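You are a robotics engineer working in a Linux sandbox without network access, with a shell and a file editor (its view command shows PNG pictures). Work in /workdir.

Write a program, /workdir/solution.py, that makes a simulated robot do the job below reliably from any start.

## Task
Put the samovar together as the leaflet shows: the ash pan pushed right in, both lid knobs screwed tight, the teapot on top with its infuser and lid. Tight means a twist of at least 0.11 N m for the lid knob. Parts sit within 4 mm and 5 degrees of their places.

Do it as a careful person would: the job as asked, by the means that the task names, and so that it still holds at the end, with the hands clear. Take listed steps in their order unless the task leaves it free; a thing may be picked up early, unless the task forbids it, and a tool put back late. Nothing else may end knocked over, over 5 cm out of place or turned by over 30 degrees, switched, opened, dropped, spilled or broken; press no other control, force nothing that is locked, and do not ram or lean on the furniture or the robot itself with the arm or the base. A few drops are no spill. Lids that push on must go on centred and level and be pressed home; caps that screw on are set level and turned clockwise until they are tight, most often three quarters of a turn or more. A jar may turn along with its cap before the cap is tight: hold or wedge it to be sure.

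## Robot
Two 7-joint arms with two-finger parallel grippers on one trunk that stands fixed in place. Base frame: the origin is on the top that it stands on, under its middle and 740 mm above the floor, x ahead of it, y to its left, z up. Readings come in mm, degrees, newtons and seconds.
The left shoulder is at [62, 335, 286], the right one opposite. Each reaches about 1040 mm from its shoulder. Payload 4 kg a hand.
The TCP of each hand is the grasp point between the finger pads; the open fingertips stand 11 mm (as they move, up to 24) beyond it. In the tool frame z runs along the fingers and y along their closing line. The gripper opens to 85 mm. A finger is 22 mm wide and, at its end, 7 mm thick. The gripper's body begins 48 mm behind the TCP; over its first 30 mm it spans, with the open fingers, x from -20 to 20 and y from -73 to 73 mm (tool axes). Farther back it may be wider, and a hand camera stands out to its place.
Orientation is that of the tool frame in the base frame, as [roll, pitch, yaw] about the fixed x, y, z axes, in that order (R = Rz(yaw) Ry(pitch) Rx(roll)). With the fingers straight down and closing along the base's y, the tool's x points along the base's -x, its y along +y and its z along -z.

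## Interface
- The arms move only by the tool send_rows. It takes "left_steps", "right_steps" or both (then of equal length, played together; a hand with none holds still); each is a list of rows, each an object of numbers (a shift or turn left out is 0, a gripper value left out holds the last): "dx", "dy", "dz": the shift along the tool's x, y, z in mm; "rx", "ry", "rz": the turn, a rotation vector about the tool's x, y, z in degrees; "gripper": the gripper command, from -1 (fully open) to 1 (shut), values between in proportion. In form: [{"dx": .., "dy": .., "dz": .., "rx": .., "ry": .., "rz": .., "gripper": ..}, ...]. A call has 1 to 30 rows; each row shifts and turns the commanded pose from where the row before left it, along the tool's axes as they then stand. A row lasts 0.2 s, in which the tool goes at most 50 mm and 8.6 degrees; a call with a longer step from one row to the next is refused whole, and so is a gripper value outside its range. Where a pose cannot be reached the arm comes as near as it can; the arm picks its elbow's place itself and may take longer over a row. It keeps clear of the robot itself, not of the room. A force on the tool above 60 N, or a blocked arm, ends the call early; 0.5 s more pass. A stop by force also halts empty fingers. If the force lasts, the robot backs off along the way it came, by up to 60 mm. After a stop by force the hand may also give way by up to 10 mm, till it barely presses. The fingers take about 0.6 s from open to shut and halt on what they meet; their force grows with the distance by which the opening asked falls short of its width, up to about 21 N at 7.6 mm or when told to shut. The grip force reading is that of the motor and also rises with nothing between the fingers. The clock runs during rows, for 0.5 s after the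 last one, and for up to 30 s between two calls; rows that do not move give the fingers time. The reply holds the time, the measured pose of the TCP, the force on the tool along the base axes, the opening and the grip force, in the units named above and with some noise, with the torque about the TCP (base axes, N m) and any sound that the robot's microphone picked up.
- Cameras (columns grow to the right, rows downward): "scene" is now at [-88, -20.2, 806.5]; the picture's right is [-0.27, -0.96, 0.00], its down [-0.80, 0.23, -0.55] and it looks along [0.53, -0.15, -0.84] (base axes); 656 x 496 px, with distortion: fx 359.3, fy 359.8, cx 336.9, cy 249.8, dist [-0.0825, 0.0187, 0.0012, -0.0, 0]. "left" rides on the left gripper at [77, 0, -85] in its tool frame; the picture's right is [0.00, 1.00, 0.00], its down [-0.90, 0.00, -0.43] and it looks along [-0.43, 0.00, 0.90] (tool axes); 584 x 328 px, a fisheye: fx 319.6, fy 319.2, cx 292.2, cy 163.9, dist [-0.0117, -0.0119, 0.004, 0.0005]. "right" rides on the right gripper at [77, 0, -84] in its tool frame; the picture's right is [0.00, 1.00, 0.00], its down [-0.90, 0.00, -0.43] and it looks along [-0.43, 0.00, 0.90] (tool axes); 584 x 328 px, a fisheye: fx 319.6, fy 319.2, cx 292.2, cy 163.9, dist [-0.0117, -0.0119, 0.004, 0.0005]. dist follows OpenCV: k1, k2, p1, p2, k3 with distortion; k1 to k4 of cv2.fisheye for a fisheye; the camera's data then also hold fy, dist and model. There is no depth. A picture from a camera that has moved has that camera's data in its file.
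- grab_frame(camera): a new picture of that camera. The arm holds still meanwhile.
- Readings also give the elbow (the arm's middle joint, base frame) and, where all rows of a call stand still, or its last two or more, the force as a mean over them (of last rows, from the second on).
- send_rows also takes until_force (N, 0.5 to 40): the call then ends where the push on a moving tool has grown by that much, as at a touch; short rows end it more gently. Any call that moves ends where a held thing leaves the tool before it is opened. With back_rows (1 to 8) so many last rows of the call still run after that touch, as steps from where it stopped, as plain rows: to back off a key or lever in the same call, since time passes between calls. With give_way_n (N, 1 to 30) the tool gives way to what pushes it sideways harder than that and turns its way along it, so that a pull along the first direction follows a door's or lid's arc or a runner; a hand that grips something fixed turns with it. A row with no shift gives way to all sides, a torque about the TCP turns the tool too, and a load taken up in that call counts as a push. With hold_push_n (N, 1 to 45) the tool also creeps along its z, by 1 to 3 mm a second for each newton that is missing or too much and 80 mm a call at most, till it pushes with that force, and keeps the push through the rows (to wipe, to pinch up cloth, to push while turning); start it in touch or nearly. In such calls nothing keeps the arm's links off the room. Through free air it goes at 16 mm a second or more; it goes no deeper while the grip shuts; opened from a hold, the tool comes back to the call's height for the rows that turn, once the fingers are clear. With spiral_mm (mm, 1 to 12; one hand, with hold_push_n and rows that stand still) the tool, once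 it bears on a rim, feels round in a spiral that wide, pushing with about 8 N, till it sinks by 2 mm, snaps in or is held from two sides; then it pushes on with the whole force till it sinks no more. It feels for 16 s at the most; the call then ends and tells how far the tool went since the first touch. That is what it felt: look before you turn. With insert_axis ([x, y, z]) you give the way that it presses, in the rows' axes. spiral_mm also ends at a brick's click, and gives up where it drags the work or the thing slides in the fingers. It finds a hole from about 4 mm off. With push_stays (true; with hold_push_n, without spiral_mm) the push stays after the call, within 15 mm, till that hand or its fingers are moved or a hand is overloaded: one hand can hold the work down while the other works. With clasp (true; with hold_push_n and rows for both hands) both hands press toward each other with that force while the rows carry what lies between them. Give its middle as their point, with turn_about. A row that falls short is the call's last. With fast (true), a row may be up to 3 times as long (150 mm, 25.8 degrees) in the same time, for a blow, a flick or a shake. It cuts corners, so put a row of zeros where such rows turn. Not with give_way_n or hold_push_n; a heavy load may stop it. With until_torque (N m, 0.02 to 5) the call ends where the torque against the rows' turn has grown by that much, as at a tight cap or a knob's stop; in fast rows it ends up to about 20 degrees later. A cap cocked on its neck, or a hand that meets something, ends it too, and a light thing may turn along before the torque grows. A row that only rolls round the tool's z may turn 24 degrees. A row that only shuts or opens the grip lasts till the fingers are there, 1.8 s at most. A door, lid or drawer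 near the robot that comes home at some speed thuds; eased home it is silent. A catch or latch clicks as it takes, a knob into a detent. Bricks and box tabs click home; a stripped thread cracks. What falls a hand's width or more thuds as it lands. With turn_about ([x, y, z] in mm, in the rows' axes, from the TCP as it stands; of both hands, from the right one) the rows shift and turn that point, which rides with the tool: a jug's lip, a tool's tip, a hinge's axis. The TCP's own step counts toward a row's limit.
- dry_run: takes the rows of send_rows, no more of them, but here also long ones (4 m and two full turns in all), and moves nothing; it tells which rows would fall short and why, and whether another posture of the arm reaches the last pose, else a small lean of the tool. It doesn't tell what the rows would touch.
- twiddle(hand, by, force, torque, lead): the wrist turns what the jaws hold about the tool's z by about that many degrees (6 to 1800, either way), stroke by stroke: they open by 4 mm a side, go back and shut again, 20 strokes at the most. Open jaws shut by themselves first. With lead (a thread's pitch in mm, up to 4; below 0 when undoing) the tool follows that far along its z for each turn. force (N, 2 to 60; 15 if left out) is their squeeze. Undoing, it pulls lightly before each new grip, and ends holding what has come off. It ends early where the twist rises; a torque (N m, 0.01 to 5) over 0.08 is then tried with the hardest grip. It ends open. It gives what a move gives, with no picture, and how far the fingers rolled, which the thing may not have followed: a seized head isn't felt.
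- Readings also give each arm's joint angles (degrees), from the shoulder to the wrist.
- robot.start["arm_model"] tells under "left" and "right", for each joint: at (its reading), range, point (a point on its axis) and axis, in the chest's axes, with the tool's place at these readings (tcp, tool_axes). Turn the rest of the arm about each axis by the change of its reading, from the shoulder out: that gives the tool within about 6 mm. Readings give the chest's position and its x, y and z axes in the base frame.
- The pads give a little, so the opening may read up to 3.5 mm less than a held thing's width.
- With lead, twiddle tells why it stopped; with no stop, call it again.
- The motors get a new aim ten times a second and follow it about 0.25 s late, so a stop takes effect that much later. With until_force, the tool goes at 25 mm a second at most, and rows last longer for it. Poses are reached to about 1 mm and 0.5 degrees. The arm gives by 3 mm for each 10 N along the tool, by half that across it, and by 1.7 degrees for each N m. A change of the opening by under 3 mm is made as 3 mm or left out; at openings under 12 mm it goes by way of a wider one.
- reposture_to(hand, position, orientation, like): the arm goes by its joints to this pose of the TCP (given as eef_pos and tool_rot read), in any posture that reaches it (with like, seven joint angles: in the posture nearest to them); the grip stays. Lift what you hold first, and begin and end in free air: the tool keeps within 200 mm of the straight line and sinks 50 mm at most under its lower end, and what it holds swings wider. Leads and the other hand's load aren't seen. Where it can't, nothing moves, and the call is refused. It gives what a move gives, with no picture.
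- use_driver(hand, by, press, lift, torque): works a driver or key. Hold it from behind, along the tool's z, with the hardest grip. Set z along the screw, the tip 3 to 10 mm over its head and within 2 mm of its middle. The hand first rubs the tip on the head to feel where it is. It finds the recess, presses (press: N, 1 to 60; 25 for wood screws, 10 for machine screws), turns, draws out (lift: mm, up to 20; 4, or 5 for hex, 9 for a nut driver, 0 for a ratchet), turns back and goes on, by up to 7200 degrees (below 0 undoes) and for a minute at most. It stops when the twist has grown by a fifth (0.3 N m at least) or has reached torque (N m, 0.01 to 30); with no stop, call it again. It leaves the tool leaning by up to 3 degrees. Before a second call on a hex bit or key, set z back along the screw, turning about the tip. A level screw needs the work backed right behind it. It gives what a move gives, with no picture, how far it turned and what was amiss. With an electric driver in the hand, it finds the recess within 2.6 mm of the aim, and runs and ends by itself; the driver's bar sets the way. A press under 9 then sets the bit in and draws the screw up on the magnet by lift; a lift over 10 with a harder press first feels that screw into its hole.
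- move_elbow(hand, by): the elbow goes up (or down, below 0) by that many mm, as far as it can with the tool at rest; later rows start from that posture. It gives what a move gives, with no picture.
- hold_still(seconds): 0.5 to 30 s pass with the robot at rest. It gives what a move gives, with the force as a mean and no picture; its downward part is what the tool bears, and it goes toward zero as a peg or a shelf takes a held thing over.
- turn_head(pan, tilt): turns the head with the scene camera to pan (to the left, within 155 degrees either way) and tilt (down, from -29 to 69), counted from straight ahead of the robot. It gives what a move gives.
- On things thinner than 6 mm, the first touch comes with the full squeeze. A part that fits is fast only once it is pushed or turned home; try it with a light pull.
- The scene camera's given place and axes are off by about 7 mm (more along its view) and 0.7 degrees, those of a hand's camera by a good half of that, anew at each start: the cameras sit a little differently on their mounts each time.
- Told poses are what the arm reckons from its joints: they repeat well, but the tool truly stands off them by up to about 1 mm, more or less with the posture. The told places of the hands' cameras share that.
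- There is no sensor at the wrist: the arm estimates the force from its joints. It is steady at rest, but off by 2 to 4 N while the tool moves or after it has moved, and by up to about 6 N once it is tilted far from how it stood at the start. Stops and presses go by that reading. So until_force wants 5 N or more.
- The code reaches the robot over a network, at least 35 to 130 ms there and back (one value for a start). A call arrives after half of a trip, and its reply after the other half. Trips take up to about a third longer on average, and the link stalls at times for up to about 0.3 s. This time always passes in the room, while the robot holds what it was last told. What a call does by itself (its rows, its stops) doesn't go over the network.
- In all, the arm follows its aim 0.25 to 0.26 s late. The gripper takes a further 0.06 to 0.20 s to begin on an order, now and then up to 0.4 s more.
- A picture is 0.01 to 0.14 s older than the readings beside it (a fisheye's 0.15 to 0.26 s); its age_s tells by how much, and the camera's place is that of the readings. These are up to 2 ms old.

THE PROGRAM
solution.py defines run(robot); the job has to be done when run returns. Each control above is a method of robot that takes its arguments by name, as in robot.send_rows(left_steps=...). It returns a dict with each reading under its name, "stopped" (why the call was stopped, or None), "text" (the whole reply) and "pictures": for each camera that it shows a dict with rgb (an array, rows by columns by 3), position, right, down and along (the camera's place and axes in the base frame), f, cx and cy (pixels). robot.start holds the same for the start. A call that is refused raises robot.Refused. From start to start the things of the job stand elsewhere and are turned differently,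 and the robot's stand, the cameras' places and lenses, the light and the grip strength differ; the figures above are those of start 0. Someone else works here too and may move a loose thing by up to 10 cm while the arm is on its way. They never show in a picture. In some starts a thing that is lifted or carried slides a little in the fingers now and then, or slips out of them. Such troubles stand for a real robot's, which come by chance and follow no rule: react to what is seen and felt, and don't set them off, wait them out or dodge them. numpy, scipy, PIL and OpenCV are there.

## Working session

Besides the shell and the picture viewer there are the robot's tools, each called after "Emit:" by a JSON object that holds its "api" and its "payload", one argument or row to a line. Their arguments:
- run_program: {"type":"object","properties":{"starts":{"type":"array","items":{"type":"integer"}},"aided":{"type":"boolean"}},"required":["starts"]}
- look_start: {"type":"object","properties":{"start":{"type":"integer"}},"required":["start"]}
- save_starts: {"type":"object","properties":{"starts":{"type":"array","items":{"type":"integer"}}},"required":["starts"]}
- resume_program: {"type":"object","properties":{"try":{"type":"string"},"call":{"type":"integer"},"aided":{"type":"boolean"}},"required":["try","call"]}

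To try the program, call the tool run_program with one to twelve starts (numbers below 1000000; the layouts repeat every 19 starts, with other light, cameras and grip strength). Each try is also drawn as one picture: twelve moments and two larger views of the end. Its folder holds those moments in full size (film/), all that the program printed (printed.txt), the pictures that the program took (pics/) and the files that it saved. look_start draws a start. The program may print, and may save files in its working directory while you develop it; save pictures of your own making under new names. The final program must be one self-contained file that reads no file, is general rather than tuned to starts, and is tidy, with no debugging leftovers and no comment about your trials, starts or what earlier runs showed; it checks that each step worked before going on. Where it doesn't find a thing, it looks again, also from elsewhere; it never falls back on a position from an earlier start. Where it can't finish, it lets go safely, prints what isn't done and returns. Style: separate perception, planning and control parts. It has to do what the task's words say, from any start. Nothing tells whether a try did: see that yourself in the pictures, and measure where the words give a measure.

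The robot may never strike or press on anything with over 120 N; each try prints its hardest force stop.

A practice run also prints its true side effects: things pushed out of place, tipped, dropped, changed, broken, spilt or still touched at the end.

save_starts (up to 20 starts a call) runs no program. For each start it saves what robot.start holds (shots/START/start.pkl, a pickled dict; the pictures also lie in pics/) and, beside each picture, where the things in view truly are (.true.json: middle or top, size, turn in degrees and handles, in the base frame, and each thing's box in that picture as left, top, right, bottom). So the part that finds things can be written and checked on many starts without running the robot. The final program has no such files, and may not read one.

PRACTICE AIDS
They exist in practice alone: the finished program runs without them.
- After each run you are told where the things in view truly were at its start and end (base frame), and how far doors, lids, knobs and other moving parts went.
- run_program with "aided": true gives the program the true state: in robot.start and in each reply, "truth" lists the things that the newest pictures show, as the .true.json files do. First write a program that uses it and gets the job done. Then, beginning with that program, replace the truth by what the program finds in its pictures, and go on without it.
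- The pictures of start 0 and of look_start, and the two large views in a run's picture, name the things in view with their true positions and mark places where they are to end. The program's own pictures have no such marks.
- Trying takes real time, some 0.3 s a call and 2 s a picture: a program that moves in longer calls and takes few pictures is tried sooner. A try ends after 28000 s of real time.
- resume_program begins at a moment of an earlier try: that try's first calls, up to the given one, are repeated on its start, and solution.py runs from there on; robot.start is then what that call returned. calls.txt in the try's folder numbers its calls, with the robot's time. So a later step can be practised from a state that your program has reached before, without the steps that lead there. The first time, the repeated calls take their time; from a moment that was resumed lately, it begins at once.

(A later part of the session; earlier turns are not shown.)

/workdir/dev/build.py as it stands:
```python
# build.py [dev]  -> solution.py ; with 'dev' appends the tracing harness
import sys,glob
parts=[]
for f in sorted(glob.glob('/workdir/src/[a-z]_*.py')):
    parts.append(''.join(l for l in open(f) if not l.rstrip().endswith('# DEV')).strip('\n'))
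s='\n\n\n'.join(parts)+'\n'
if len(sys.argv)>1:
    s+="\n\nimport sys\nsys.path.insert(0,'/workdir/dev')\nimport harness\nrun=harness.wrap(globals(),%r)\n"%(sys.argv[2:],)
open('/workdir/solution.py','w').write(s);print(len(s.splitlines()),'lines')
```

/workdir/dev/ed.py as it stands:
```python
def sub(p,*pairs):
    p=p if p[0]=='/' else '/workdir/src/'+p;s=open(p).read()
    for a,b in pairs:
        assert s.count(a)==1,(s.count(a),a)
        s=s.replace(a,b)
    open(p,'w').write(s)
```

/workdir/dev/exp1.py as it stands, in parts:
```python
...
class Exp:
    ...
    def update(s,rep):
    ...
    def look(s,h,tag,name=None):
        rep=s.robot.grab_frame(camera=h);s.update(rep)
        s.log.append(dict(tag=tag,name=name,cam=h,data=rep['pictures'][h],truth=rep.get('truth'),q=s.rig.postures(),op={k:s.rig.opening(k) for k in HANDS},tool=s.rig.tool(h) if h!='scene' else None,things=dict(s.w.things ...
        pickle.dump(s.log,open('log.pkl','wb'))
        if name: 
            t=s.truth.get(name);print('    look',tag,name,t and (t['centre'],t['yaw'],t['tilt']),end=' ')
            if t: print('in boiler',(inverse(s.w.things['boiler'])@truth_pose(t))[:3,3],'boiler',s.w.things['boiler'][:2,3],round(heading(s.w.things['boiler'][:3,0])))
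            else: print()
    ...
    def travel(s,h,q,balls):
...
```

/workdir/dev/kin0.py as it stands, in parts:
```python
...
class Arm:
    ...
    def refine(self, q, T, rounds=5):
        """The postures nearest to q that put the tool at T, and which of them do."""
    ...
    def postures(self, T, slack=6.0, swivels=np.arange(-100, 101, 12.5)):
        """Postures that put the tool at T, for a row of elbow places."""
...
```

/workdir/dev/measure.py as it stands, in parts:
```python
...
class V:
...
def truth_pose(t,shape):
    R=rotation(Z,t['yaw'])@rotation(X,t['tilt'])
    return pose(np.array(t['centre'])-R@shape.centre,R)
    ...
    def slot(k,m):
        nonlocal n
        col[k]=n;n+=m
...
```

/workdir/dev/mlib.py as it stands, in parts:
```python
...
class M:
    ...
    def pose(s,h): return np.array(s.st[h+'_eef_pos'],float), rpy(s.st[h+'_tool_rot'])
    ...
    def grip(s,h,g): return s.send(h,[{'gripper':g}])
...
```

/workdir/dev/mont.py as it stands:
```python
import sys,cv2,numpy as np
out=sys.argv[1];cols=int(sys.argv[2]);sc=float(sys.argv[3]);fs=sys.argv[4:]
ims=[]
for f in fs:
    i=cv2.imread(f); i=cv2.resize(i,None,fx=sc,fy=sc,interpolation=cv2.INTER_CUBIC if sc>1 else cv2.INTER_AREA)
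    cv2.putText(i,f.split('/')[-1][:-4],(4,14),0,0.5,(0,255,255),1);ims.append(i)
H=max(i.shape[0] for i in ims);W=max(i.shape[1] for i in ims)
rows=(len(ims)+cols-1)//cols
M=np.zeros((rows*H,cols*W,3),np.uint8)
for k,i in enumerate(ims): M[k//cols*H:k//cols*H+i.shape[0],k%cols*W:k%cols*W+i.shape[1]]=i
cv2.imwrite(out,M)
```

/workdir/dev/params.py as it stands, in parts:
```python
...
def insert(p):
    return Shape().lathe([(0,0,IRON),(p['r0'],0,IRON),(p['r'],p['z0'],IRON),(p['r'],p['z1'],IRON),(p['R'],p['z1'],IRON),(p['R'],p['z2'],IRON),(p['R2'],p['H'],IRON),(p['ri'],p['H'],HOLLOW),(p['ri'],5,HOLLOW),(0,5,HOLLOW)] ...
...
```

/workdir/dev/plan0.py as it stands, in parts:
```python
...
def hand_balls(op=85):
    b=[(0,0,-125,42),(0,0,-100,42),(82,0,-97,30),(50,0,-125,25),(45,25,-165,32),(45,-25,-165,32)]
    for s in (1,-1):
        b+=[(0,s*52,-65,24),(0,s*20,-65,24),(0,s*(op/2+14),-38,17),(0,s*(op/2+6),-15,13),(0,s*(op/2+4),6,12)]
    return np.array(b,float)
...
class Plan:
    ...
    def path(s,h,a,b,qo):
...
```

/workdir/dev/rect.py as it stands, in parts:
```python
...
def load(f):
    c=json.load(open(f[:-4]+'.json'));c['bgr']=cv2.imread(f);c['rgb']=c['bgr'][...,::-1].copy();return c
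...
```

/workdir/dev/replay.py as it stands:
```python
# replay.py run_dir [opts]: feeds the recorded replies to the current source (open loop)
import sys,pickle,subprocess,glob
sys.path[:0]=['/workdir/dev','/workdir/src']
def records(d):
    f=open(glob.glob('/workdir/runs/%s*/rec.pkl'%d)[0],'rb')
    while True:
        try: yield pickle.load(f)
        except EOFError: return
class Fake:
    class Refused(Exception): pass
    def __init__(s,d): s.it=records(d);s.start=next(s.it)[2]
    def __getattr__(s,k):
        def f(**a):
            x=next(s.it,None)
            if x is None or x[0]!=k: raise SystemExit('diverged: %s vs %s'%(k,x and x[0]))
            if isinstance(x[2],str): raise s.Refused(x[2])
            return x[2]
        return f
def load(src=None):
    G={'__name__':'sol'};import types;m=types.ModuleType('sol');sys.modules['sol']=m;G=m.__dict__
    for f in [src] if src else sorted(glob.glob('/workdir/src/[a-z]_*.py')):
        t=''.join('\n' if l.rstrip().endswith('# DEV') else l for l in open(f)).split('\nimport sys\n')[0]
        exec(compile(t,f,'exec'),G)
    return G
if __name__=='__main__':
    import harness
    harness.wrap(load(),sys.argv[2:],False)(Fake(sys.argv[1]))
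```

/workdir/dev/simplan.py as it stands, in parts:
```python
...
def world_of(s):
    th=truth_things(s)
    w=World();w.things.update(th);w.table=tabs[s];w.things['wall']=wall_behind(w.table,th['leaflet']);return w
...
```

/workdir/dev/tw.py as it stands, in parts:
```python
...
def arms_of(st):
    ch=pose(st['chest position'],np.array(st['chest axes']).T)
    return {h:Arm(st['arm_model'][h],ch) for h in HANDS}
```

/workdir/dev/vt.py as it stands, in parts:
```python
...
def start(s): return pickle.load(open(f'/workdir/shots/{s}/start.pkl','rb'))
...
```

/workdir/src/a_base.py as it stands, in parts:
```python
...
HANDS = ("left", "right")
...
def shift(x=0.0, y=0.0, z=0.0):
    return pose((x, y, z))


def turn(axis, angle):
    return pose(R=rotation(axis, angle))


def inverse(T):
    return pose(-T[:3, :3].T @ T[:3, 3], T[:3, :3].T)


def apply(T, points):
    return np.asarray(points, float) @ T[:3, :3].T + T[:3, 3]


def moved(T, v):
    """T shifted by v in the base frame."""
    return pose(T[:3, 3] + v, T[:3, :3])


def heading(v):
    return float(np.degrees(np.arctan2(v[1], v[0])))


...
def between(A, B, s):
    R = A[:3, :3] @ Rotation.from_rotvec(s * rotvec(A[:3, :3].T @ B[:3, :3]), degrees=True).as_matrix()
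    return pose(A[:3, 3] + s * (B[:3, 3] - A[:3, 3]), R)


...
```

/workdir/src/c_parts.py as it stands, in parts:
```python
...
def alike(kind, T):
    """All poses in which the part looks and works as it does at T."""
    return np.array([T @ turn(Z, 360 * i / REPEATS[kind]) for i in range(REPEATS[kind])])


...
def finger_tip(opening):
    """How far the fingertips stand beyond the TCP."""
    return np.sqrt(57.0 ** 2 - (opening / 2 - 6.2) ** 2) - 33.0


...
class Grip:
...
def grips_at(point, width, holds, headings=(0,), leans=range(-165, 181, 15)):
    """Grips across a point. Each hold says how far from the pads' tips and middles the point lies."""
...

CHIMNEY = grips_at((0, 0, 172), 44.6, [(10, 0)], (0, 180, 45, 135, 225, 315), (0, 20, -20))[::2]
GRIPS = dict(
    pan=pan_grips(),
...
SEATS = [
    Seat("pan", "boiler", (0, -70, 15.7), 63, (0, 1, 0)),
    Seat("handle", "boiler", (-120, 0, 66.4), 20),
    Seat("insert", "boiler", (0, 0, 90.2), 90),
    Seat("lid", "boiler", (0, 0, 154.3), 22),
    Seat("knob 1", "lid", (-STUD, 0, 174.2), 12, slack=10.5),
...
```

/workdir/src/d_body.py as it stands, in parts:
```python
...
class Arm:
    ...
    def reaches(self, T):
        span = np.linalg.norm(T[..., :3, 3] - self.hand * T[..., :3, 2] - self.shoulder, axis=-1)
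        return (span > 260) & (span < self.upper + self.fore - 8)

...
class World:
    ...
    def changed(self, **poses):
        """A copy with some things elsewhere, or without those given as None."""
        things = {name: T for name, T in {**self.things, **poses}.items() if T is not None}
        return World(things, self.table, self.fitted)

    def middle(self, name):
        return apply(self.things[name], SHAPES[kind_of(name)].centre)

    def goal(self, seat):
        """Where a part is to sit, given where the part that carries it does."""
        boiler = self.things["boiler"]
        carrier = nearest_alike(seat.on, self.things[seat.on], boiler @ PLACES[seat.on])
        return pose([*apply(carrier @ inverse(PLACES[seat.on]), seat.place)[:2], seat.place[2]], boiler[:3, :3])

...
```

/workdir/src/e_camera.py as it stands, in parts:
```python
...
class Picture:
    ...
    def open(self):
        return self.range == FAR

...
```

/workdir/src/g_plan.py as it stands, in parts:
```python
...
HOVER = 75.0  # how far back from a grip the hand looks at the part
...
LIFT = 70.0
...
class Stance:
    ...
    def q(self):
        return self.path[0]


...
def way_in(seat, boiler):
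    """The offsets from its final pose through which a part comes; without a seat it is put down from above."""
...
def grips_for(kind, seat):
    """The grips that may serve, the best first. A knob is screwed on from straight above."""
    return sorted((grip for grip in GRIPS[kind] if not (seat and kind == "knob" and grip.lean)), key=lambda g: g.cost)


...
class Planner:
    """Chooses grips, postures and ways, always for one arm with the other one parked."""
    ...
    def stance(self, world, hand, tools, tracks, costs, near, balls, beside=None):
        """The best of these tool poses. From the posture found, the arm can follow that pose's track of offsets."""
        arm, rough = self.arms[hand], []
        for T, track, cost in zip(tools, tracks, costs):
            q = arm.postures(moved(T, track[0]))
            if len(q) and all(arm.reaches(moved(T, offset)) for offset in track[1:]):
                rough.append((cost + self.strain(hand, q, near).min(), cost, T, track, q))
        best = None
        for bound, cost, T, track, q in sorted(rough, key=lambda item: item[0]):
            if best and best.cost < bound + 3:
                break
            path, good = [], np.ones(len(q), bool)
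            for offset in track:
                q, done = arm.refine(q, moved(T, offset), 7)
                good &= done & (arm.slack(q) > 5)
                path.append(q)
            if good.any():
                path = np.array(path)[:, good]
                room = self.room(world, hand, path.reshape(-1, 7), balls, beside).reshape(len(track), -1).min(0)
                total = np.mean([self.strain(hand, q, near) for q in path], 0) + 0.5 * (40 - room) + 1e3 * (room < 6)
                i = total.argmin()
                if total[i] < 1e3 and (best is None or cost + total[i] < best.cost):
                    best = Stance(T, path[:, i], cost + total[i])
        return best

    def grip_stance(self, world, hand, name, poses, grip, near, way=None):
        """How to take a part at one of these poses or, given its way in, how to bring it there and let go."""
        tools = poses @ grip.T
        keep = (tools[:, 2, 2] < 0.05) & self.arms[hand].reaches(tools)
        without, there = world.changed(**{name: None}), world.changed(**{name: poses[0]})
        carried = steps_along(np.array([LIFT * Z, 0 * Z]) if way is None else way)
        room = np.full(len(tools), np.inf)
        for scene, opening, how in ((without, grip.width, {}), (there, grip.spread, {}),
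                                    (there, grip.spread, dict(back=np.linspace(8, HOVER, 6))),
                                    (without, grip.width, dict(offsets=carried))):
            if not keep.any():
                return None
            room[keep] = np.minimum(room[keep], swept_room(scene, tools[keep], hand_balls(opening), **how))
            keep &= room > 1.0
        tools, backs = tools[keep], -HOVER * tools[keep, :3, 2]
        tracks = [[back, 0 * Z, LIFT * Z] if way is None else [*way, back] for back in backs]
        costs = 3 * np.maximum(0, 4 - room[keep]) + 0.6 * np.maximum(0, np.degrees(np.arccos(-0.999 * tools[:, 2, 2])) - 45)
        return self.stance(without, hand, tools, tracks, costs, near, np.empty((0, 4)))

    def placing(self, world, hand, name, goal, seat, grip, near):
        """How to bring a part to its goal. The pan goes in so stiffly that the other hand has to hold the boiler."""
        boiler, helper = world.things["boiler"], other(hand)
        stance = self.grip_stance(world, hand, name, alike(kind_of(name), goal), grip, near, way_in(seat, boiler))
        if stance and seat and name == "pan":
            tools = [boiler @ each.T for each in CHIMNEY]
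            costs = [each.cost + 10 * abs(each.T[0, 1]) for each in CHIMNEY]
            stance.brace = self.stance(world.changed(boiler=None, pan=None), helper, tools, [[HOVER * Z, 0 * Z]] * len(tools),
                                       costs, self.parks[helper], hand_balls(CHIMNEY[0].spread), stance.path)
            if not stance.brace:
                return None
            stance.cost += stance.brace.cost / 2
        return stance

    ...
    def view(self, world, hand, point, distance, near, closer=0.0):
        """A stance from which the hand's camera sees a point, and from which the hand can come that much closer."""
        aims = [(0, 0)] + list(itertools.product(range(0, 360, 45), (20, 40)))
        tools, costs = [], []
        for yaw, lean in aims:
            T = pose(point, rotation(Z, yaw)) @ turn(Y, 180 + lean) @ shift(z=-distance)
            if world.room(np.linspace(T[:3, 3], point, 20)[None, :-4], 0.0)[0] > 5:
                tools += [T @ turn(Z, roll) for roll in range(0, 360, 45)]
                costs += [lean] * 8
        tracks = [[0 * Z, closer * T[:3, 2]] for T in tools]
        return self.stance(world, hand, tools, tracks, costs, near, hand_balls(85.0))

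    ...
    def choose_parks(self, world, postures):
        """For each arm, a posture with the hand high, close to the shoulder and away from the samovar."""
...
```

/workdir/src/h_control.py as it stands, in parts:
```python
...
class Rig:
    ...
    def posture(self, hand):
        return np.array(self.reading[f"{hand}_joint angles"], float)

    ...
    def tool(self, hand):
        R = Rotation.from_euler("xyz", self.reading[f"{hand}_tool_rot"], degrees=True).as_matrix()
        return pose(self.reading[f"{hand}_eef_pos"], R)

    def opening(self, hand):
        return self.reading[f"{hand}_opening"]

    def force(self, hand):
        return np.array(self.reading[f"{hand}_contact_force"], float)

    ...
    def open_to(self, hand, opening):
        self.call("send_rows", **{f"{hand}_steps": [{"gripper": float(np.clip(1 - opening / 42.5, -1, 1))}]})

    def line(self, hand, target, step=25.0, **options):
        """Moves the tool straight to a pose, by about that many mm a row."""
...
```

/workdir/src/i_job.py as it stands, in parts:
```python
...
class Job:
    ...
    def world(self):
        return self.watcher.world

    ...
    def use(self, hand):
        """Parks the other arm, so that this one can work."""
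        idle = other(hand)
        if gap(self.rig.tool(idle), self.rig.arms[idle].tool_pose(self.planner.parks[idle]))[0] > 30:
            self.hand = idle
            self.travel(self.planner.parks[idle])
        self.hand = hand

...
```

```bash
cd /workdir/dev && cat tw.py && cat > /tmp/dbg.py <<'E'
import sys;sys.path.insert(0,'/workdir/dev')
from simplan import *
for s in map(int,sys.argv[1:]):
    st=pickle.load(open(f'/workdir/shots/{s}/start.pkl','rb'));A=arms_of(st)
    w=world_of(s);P=Planner(A);q={h:np.array(st[h+'_joint angles']) for h in HANDS};P.choose_parks(w,q)
    B=w.things['boiler'];seat=SEATS[0];goal=B@pose(seat.place)
    print('==',s,B[:2,3].round(),round(heading(-B[:3,1])),{n:apply(inverse(B),w.middle(n))[:2].round().tolist() for n in w.things if np.linalg.norm(w.middle(n)[:2]-goal[:2,3])<330})
    for h in HANDS:
        for g in grips_for('pan',seat):
            S=P.grip_stance(w,h,'pan',alike('pan',goal),g,P.parks[h],way_in(seat,B))
            if S and g.spread>25 and g.cost<90:
                S2=P.placing(w,h,'pan',goal,seat,g,P.parks[h])
                print('  ',h,g.lean,g.blind,g.T[:3,3].round(),round(g.cost),round(S.cost),S.q.round(),S2 and (round(S2.brace.cost),S2.brace.q.round()))
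E
python3 /tmp/dbg.py 13 15 17 7
```

```text
# truth world for planner tests
import sys,json,pickle,time
sys.path[:0]=['/workdir/src','/workdir/dev']
from g_plan import *
NAMES={'samovar boiler':'boiler','ash pan':'pan','tap handle':'handle','charcoal insert':'insert','boiler lid':'lid','teapot ring':'ring','enamel teapot':'teapot','tea infuser':'infuser','teapot lid':'potlid','lid knob':'knob','small parts block':'block','samovar leaflet':'leaflet'}
def truth_pose(t):
    k=NAMES[t['name']]
    R=rotation(Z,t['yaw'])@rotation(X,t['tilt'])
    return pose(np.array(t['centre'])-R@SHAPES[k].centre,R)
def truth_things(s):
    th={}
    for c in ('scene','left','right'):
        for t in json.load(open(f'/workdir/shots/{s}/pics/000_{c}.true.json'))['things']:
            th[t['name'],tuple(t['centre'])]=t
    out={};n=0
    for t in th.values():
        k=NAMES[t['name']]
        if k=='knob': n+=1;k+=' %d'%n
        out[k]=truth_pose(t)
    return out
def arms_of(st):
    ch=pose(st['chest position'],np.array(st['chest axes']).T)
    return {h:Arm(st['arm_model'][h],ch) for h in HANDS}
== 13 [521. 129.] -86 {'boiler': [-42.0, -0.0], 'pan': [-68.0, 149.0], 'handle': [40.0, 122.0], 'insert': [202.0, 57.0], 'teapot': [-252.0, -54.0], 'infuser': [-247.0, 85.0], 'leaflet': [-219.0, -304.0]}
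== 15 [271. 207.] -130 {'mast': [-112.0, -364.0], 'boiler': [-42.0, -0.0], 'pan': [224.0, 116.0], 'handle': [307.0, -108.0], 'insert': [195.0, -100.0], 'lid': [44.0, -219.0], 'ring': [71.0, 232.0], 'block': [249.0, -236.0]}
== 17 [376. 281.] -24 {'boiler': [-42.0, -0.0], 'pan': [-26.0, -238.0], 'insert': [-171.0, 175.0], 'ring': [-145.0, -159.0], 'teapot': [307.0, -120.0], 'infuser': [148.0, -272.0], 'knob 2': [-245.0, -161.0]}
   left -30 True [ -0. -27.  29.] 34 15 [16. 58.  0. 58.  4. 94.  7.] None
   left -30 True [ -0. -28.  31.] 40 14 [16. 58.  0. 57.  4. 94.  7.] None
   left -15 True [ -0. -33.  30.] 52 22 [15. 47.  0. 76.  2. 72.  8.] None
   left -15 True [ -0. -34.  33.] 58 22 [15. 47.  0. 76.  2. 73.  8.] None
   left -30 True [ -0. -37.  29.] 64 10 [16. 59.  0. 55.  4. 96.  7.] None
   left -30 True [ -0. -38.  31.] 70 9 [16. 59.  0. 54.  4. 96.  7.] None
== 7 [366.  82.] 134 {'boiler': [-42.0, -0.0], 'pan': [-229.0, 140.0], 'insert': [-40.0, -127.0], 'lid': [278.0, -19.0], 'ring': [40.0, -180.0], 'infuser': [-309.0, 21.0], 'knob 1': [92.0, 214.0], 'knob 2': [-17.0, 172.0], 'block': [141.0, 165.0]}
```

```bash
cd /workdir && ls shots/13 shots/13/pics; python3 dev/mont.py /tmp/m.png 2 1 shots/13/pics/*scene.png shots/15/pics/*scene.png shots/17/pics/*scene.png shots/7/pics/*scene.png
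```

```text
shots/13:
pics
start.pkl

shots/13/pics:
000_left.json
000_left.png
000_left.true.json
000_right.json
000_right.png
000_right.true.json
000_scene.json
000_scene.png
000_scene.true.json
```

View /tmp/m.png

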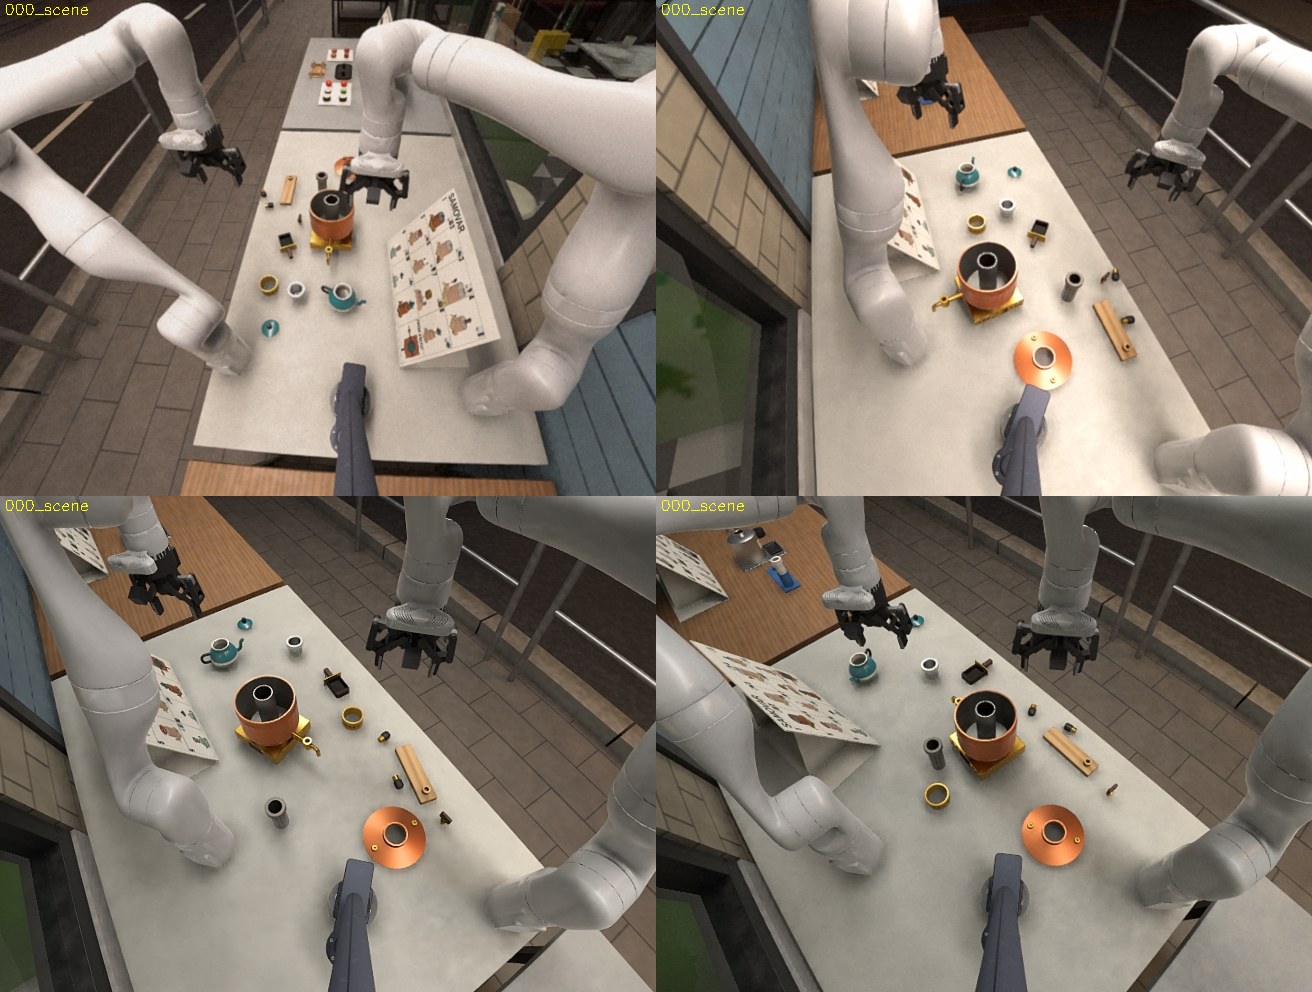

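```bash
cd /workdir && cat > /tmp/e.py <<'E'
from ed import sub
sub('c_parts.py',('''CHIMNEY = grips_at((0, 0, 172), 44.6, [(10, 0)], (0, 180, 45, 135, 225, 315), (0, 20, -20))[::2]
''','''# Grips on the boiler's rim, across from its slot.
RIM = [Grip(shift(0, 69.7, 152) @ turn(Z, yaw) @ turn(Y, 180 + lean) @ shift(z=10 - finger_tip(3)), 3, lean, 26, 0.3 * abs(lean))
       for yaw in (0, 180) for lean in (0, 25, -25, 50)]
'''))
sub('g_plan.py',
('''        """The best of these tool poses. From the posture found, the arm can follow that pose's track of offsets."""''',
 '''        """The best of these tool poses. From the posture found, the arm can follow that pose's track."""'''),
('''            q = arm.postures(moved(T, track[0]))
            if len(q) and all(arm.reaches(moved(T, offset)) for offset in track[1:]):''','''            q = arm.postures(track[0])
            if len(q) and arm.reaches(np.array(track)).all():'''),
('''            for offset in track:
                q, done = arm.refine(q, moved(T, offset), 7)''','''            for waypoint in track:
                q, done = arm.refine(q, waypoint, 7)'''),
('''        tracks = [[back, 0 * Z, LIFT * Z] if way is None else [*way, back] for back in backs]
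''','''        tracks = [[moved(T, offset) for offset in ([back, 0 * Z, LIFT * Z] if way is None else [*way, back])]
                  for T, back in zip(tools, backs)]
'''),
('''            tools = [boiler @ each.T for each in CHIMNEY]
            costs = [each.cost + 10 * abs(each.T[0, 1]) for each in CHIMNEY]
            stance.brace = self.stance(world.changed(boiler=None, pan=None), helper, tools, [[HOVER * Z, 0 * Z]] * len(tools),
                                       costs, self.parks[helper], hand_balls(CHIMNEY[0].spread), stance.path)
''','''            stance.brace = self.rim_stance(world.changed(pan=None), helper, [0], [boiler], self.parks[helper], stance.path)
'''),
('''    def placing(self,''','''    def rim_stance(self, world, hand, angles, course, near, beside=None):
        """How to take the boiler by its rim, at one of these angles, and go with it through a course of poses."""
        grips, back = [(turn(Z, angle) @ grip.T, grip.cost) for angle in angles for grip in RIM], shift(z=-HOVER)
        tracks = [[course[0] @ T @ back, *(course @ T), course[-1] @ T @ back] for T, _ in grips]
        return self.stance(world.changed(**dict.fromkeys(["boiler", *world.fitted])), hand, [track[1] for track in tracks], tracks,
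                           [cost for _, cost in grips], near, hand_balls(RIM[0].spread), beside)

    def placing(self,'''),
('''        tracks = [[0 * Z, closer * T[:3, 2]] for T in tools]''','''        tracks = [[T, T @ shift(z=closer)] for T in tools]'''))
E
PYTHONPATH=dev python3 /tmp/e.py && cat > dev/x_rim.py <<'E'
def _assemble(self):
    import simplan
    w0=simplan.world_of(13);w=self.watcher.world;rig=self.rig;robot=rig.robot
    w.things.update(w0.things);w.table=w0.table
    self.planner.choose_parks(w,rig.postures())
    Bo=w.things['boiler'];h='left';self.use(h)
    course=np.array([Bo,Bo@turn(Z,25),Bo@turn(Z,50),moved(Bo@turn(Z,50),(0,-70,0))])
    st=self.planner.rim_stance(w,h,range(0,360,45),course,rig.posture(h))
    P(st.path.round(),st.cost);G=inverse(Bo)@st.T;P(G)
    rig.open_to(h,26);self.travel(st.q);self.look();rig.line(h,st.T,5,until_force=8);rig.open_to(h,0);P(rig.opening(h),rig.force(h))
    for a,b in zip(course,course[1:]):
        for s in (.33,.67,1):
            B=between(a,b,s);rig.line(h,B@G,4,until_force=20)
            t=[x for x in robot.grab_frame(camera=h)['truth'] if x['name']=='samovar boiler'][0];T=simplan.truth_pose(t)
            P('want',B[:2,3],heading(B[:3,0]),'true',T[:2,3],t['yaw'],t['tilt'],rig.reading[h+'_wrist_torque'],rig.posture(h).round())
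    rig.open_to(h,26);rig.line(h,rig.aims[h]@shift(z=-75));self.look()
    h='right';p0=rig.tool(h)[:3,3]
    r=robot.send_rows(right_steps=[dict(dz=-40)]*15);print(r['text']);print(np.array(r['right_eef_pos'])-p0)
    r=robot.send_rows(right_steps=[dict(dz=40)]*1);print(r['stopped']);print(np.array(r['right_eef_pos'])-p0)
Job.assemble=_assemble
E
python3 dev/build.py dev /workdir/dev/x_rim.py; python3 /tmp/dbg.py 17
```

```text
2190 lines
== 17 [376. 281.] -24 {'boiler': [-42.0, -0.0], 'pan': [-26.0, -238.0], 'insert': [-171.0, 175.0], 'ring': [-145.0, -159.0], 'teapot': [307.0, -120.0], 'infuser': [148.0, -272.0], 'knob 2': [-245.0, -161.0]}
   left -30 True [ -0. -27.  29.] 34 15 [16. 58.  0. 58.  4. 94.  7.] None
   left -30 True [ -0. -28.  31.] 40 14 [16. 58.  0. 57.  4. 94.  7.] None
   left -15 True [ -0. -33.  30.] 52 22 [15. 47.  0. 76.  2. 72.  8.] (43, array([  35.,   39.,  -51.,  114.,  120.,   33., -109.]))
   left -15 True [ -0. -34.  33.] 58 22 [15. 47.  0. 76.  2. 73.  8.] (43, array([  35.,   39.,  -51.,  114.,  120.,   33., -109.]))
   left -30 True [ -0. -37.  29.] 64 10 [16. 59.  0. 55.  4. 96.  7.] None
   left -30 True [ -0. -38.  31.] 70 9 [16. 59.  0. 54.  4. 96.  7.] None
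```

Emit:
{"api": "run_program", "payload": {
  "starts": [13],
  "aided": true
}}

```text
start 13: the program ran to its end; ended at 35 s after 30 calls; force stops 0; side effects: none; picture: runs/017_start13/film.png
truly, at the start (base frame, mm): samovar boiler middle [479.0, 126.0, 90.0], turned 4.0 degrees; ash pan middle [443.0, 273.0, 14.0], turned -62.0 degrees; tap handle middle [552.0, 253.0, 24.0], turned 89.0 degrees; charcoal insert middle [718.0, 200.0, 51.0], turned -165.0 degrees; boiler lid middle [895.0, 110.0, 16.0], turned -143.0 degrees; teapot ring middle [285.0, 291.0, 16.0], turned 91.0 degrees; enamel teapot middle [273.0, 58.0, 36.0], turned 75.0 degrees; tea infuser middle [269.0, 197.0, 26.0], turned -96.0 degrees; teapot lid middle [156.0, 253.0, 16.0], turned 0.0 degrees; lid knob middle [681.0, 435.0, 11.0], turned 124.0 degrees; lid knob middle [620.0, 393.0, 11.0], turned 110.0 degrees; samovar leaflet middle [324.0, -190.0, 133.0], turned -172.0 degrees
truly, at the end (base frame, mm): samovar boiler middle [495.0, 30.0, 90.0], turned 52.0 degrees; ash pan middle [443.0, 273.0, 14.0], turned -62.0 degrees; tap handle middle [552.0, 253.0, 24.0], turned 89.0 degrees; charcoal insert middle [718.0, 200.0, 51.0], turned -165.0 degrees; boiler lid middle [895.0, 110.0, 16.0], turned -143.0 degrees; teapot ring middle [285.0, 291.0, 16.0], turned 91.0 degrees; enamel teapot middle [273.0, 58.0, 36.0], turned 75.0 degrees; tea infuser middle [269.0, 197.0, 26.0], turned -96.0 degrees; teapot lid middle [156.0, 253.0, 16.0], turned 0.0 degrees; lid knob middle [681.0, 435.0, 11.0], turned 124.0 degrees; lid knob middle [620.0, 393.0, 11.0], turned 110.0 degrees; samovar leaflet middle [324.0, -190.0, 133.0], turned -172.0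 degrees
38] [ 27.  26.   3. 101.  -2.  53.  83.]
[14 t21 c1]     send left at [451.8 137.9 165.2] err [-0.1 -0.5 -0.6] F [-0.3  0.3 -4.4] op 7.9   
[15 t21 c1] want [520.94 128.98] 37.249999999962746 true [515.77 116.47] 26.0 0 [-0.04, 0.44, -0.34] [ 29.  26.   5. 101.  -2.  53.  75.]
[16 t22 c1]     send left at [452.1 126.7 165.3] err [ 0.9 -1.4 -0.5] F [-0.6 -1.8 -3.7] op 7.9   
[17 t22 c1] want [520.94 128.98] 45.74999999995425 true [518.84 114.55] 34.0 0 [-0.12, -0.08, -0.39] [ 32.  27.   6. 100.  -4.  54.  66.]
[18 t24 c1]     send left at [453.7 116.7 165.5] err [ 1.6 -1.4 -0.3] F [-0.8 -3.1 -4.6] op 7.7   
[19 t24 c1] want [520.94 128.98] 53.999999999946006 true [521.22 115.17] 42.0 0 [-0.1, -0.1, -0.42] [35. 27. 10. 99. -6. 54. 59.]
[20 t25 c1]     send left at [452.5  96.3 165. ] err [ 0.4  1.3 -0.8] F [-0.9  2.  -3. ] op 5.9   
[21 t25 c1] want [520.94 105.88] 53.999999999946 true [519.99 106.24] 50.0 0 [0.05, 0.14, -0.01] [37. 28. 10. 97. -6. 55. 55.]
[22 t27 c1]     send left at [453.2  74.6 165.1] err [ 1.1  3.4 -0.7] F [ 0.3  5.7 -3.8] op 5.9   
[23 t27 c1] want [520.94  82.08] 53.999999999946 true [521.43  85.7 ] 51.0 0 [-0.16, -0.11, 0.43] [40. 30. 10. 94. -6. 56. 52.]
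[24 t29 c1]     send left at [453.3  51.4 165.1] err [ 1.2  3.3 -0.7] F [-0.8  5.2 -2.4] op 6.4   
[25 t29 c1] want [520.94  58.98] 53.999999999946 true [520.85  63.16] 52.0 0 [0.05, 0.05, 0.54] [41. 31.  9. 92. -6. 58. 50.]
time_s: 34.3
left_eef_pos: [452.2, 48.7, 240.5]
left_tool_rot: [179.9, -0.2, -81.0]
left_contact_force: [0.7, 0.0, 0.0]
left_wrist_torque: [-0.09, 0.06, 0.06]
left_opening: 26.0
left_grasp_force: 0.0
left_joint angles: [41.0, 26.5, 8.7, 84.5, -4.3, 69.2, 49.3]
left_elbow: [205.9, 209.8, 662.0]
right_eef_pos: [470.8, -328.5, 522.1]
right_tool_rot: [179.8, -0.1, 90.0]
right_contact_force: [-4.1, 0.5, 0.4]
right_wrist_torque: [-0.21, -0.62, -0.14]
right_opening: 85.1
right_grasp_force: 0.1
right_joint angles: [-0.2, 18.2, -0.3, 44.2, 0.0, 117.4, 90.0]
right_elbow: [191.0, -335.9, 686.0]
right hand out of reach, approached as far as the arm can: row 3 (row 3: joint 6 at its end (1 is at the shoulder); short by 37.0 mm and 0.0 degrees)
right joints allow a turn about the tool's z of: [270.0, -90.0]
chest position: [0.0, 0.1, 285.9]
chest axes: [[1.0, 0.0, 0.0], [0.0, 1.0, 0.0], [0.0, 0.0, 1.0]]
head pan, tilt: [8.5, 56.0]
[-0.7  0.3 83.2]
None
[-1.   0.4 43.9]
Not done: pan, handle, insert, lid, knob 1, knob 2, ring, teapot, infuser, potlid
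[30 t33 c1] END real 72 s
```

```bash
cd /workdir && head -22 runs/017_start13/printed.txt | cut -c1-200; python3 - <<'E'
import sys;sys.path.insert(0,'/workdir/dev')
from replay import *
L=list(records('017'))
r=L[-2][2];print({k:v for k,v in r.items() if k not in('text','pictures','truth')})
E
```

```text
[1 t3 c0] [[ 21.  21.   0.  93.  -0.  66. 110.]
 [ 21.  26.   0. 101.  -0.  53. 110.]
 [ 31.  26.   9. 102.  -5.  53.  86.]
 [ 40.  27.  17.  99.  -9.  55.  62.]
 [ 46.  32.  16.  92. -10.  58.  54.]
 [ 47.  27.  17.  85.  -8.  70.  53.]] 10.907886576478083
[1 t3 c0] [[ -0.71  -0.71   0.   -49.29]
 [ -0.71   0.71   0.    49.29]
 [ -0.     0.    -1.   165.81]
 [  0.     0.     0.     1.  ]]
[6 t14 c1]     send left at [468.5 174.8 165.6] err [ 0.2  0.1 -0.2] F [ 1.3 -0.8 -0.3] op 26.4   
[7 t15 c1] 6.4 [ 3.4 -2.1 -1. ]
[8 t17 c1]     send left at [461.9 166.6 165.3] err [-0.4 -0.1 -0.5] F [-2.1  1.6 -2.4] op 6.8   
[9 t17 c1] want [520.94 128.98] 12.249999999987748 true [518.4  127.34] 10.0 0 [-0.2, -0.18, -0.22] [ 22.  26.  -1. 101.   0.  53. 101.]
[10 t18 c1]     send left at [458.2 157.2 165.2] err [ 0.8 -0.4 -0.6] F [-1.3  1.  -3.4] op 7.3   
[11 t18 c1] want [520.94 128.98] 20.749999999979252 true [517.41 124.63] 16.0 0 [-0.21, -0.1, -0.31] [ 24.  26.   1. 101.  -0.  53.  92.]
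[12 t20 c1]     send left at [454.2 148.4 165.2] err [ 0.3  0.2 -0.6] F [ 0.4  1.4 -3.2] op 7.7   
[13 t20 c1] want [520.94 128.98] 28.999999999971003 true [516.5  120.42] 20.0 0 [-0.3, 0.18, -0.38] [ 27.  26.   3. 101.  -2.  53.  83.]
[14 t21 c1]     send left at [451.8 137.9 165.2] err [-0.1 -0.5 -0.6] F [-0.3  0.3 -4.4] op 7.9   
[15 t21 c1] want [520.94 128.98] 37.249999999962746 true [515.77 116.47] 26.0 0 [-0.04, 0.44, -0.34] [ 29.  26.   5. 101.  -2.  53.  75.]
[16 t22 c1]     send left at [452.1 126.7 165.3] err [ 0.9 -1.4 -0.5] F [-0.6 -1.8 -3.7] op 7.9   
[17 t22 c1] want [520.94 128.98] 45.74999999995425 true [518.84 114.55] 34.0 0 [-0.12, -0.08, -0.39] [ 32.  27.   6. 100.  -4.  54.  66.]
{'stopped': None, 'time_s': 34.3, 'left_eef_pos': [452.2, 48.7, 240.5], 'left_tool_rot': [179.9, -0.2, -81.0], 'left_contact_force': [0.7, 0.0, 0.0], 'left_wrist_torque': [-0.09, 0.06, 0.06], 'left_opening': 26.0, 'left_grasp_force': 0.0, 'left_joint angles': [41.0, 26.5, 8.7, 84.5, -4.3, 69.2, 49.3], 'left_elbow': [205.9, 209.8, 662.0], 'right_eef_pos': [470.8, -328.5, 522.1], 'right_tool_rot': [179.8, -0.1, 90.0], 'right_contact_force': [-4.1, 0.5, 0.4], 'right_wrist_torque': [-0.21, -0.62, -0.14], 'right_opening': 85.1, 'right_grasp_force': 0.1, 'right_joint angles': [-0.2, 18.2, -0.3, 44.2, 0.0, 117.4, 90.0], 'right_elbow': [191.0, -335.9, 686.0], 'right hand out of reach, approached as far as the arm can': 'row 3 (row 3: joint 6 at its end (1 is at the shoulder); short by 37.0 mm and 0.0 degrees)', "right joints allow a turn about the tool's z of": [270.0, -90.0], 'chest position': [0.0, 0.1, 285.9], 'chest axes': [[1.0, 0.0, 0.0], [0.0, 1.0, 0.0], [0.0, 0.0, 1.0]], 'head pan, tilt': [8.5, 56.0]}
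```

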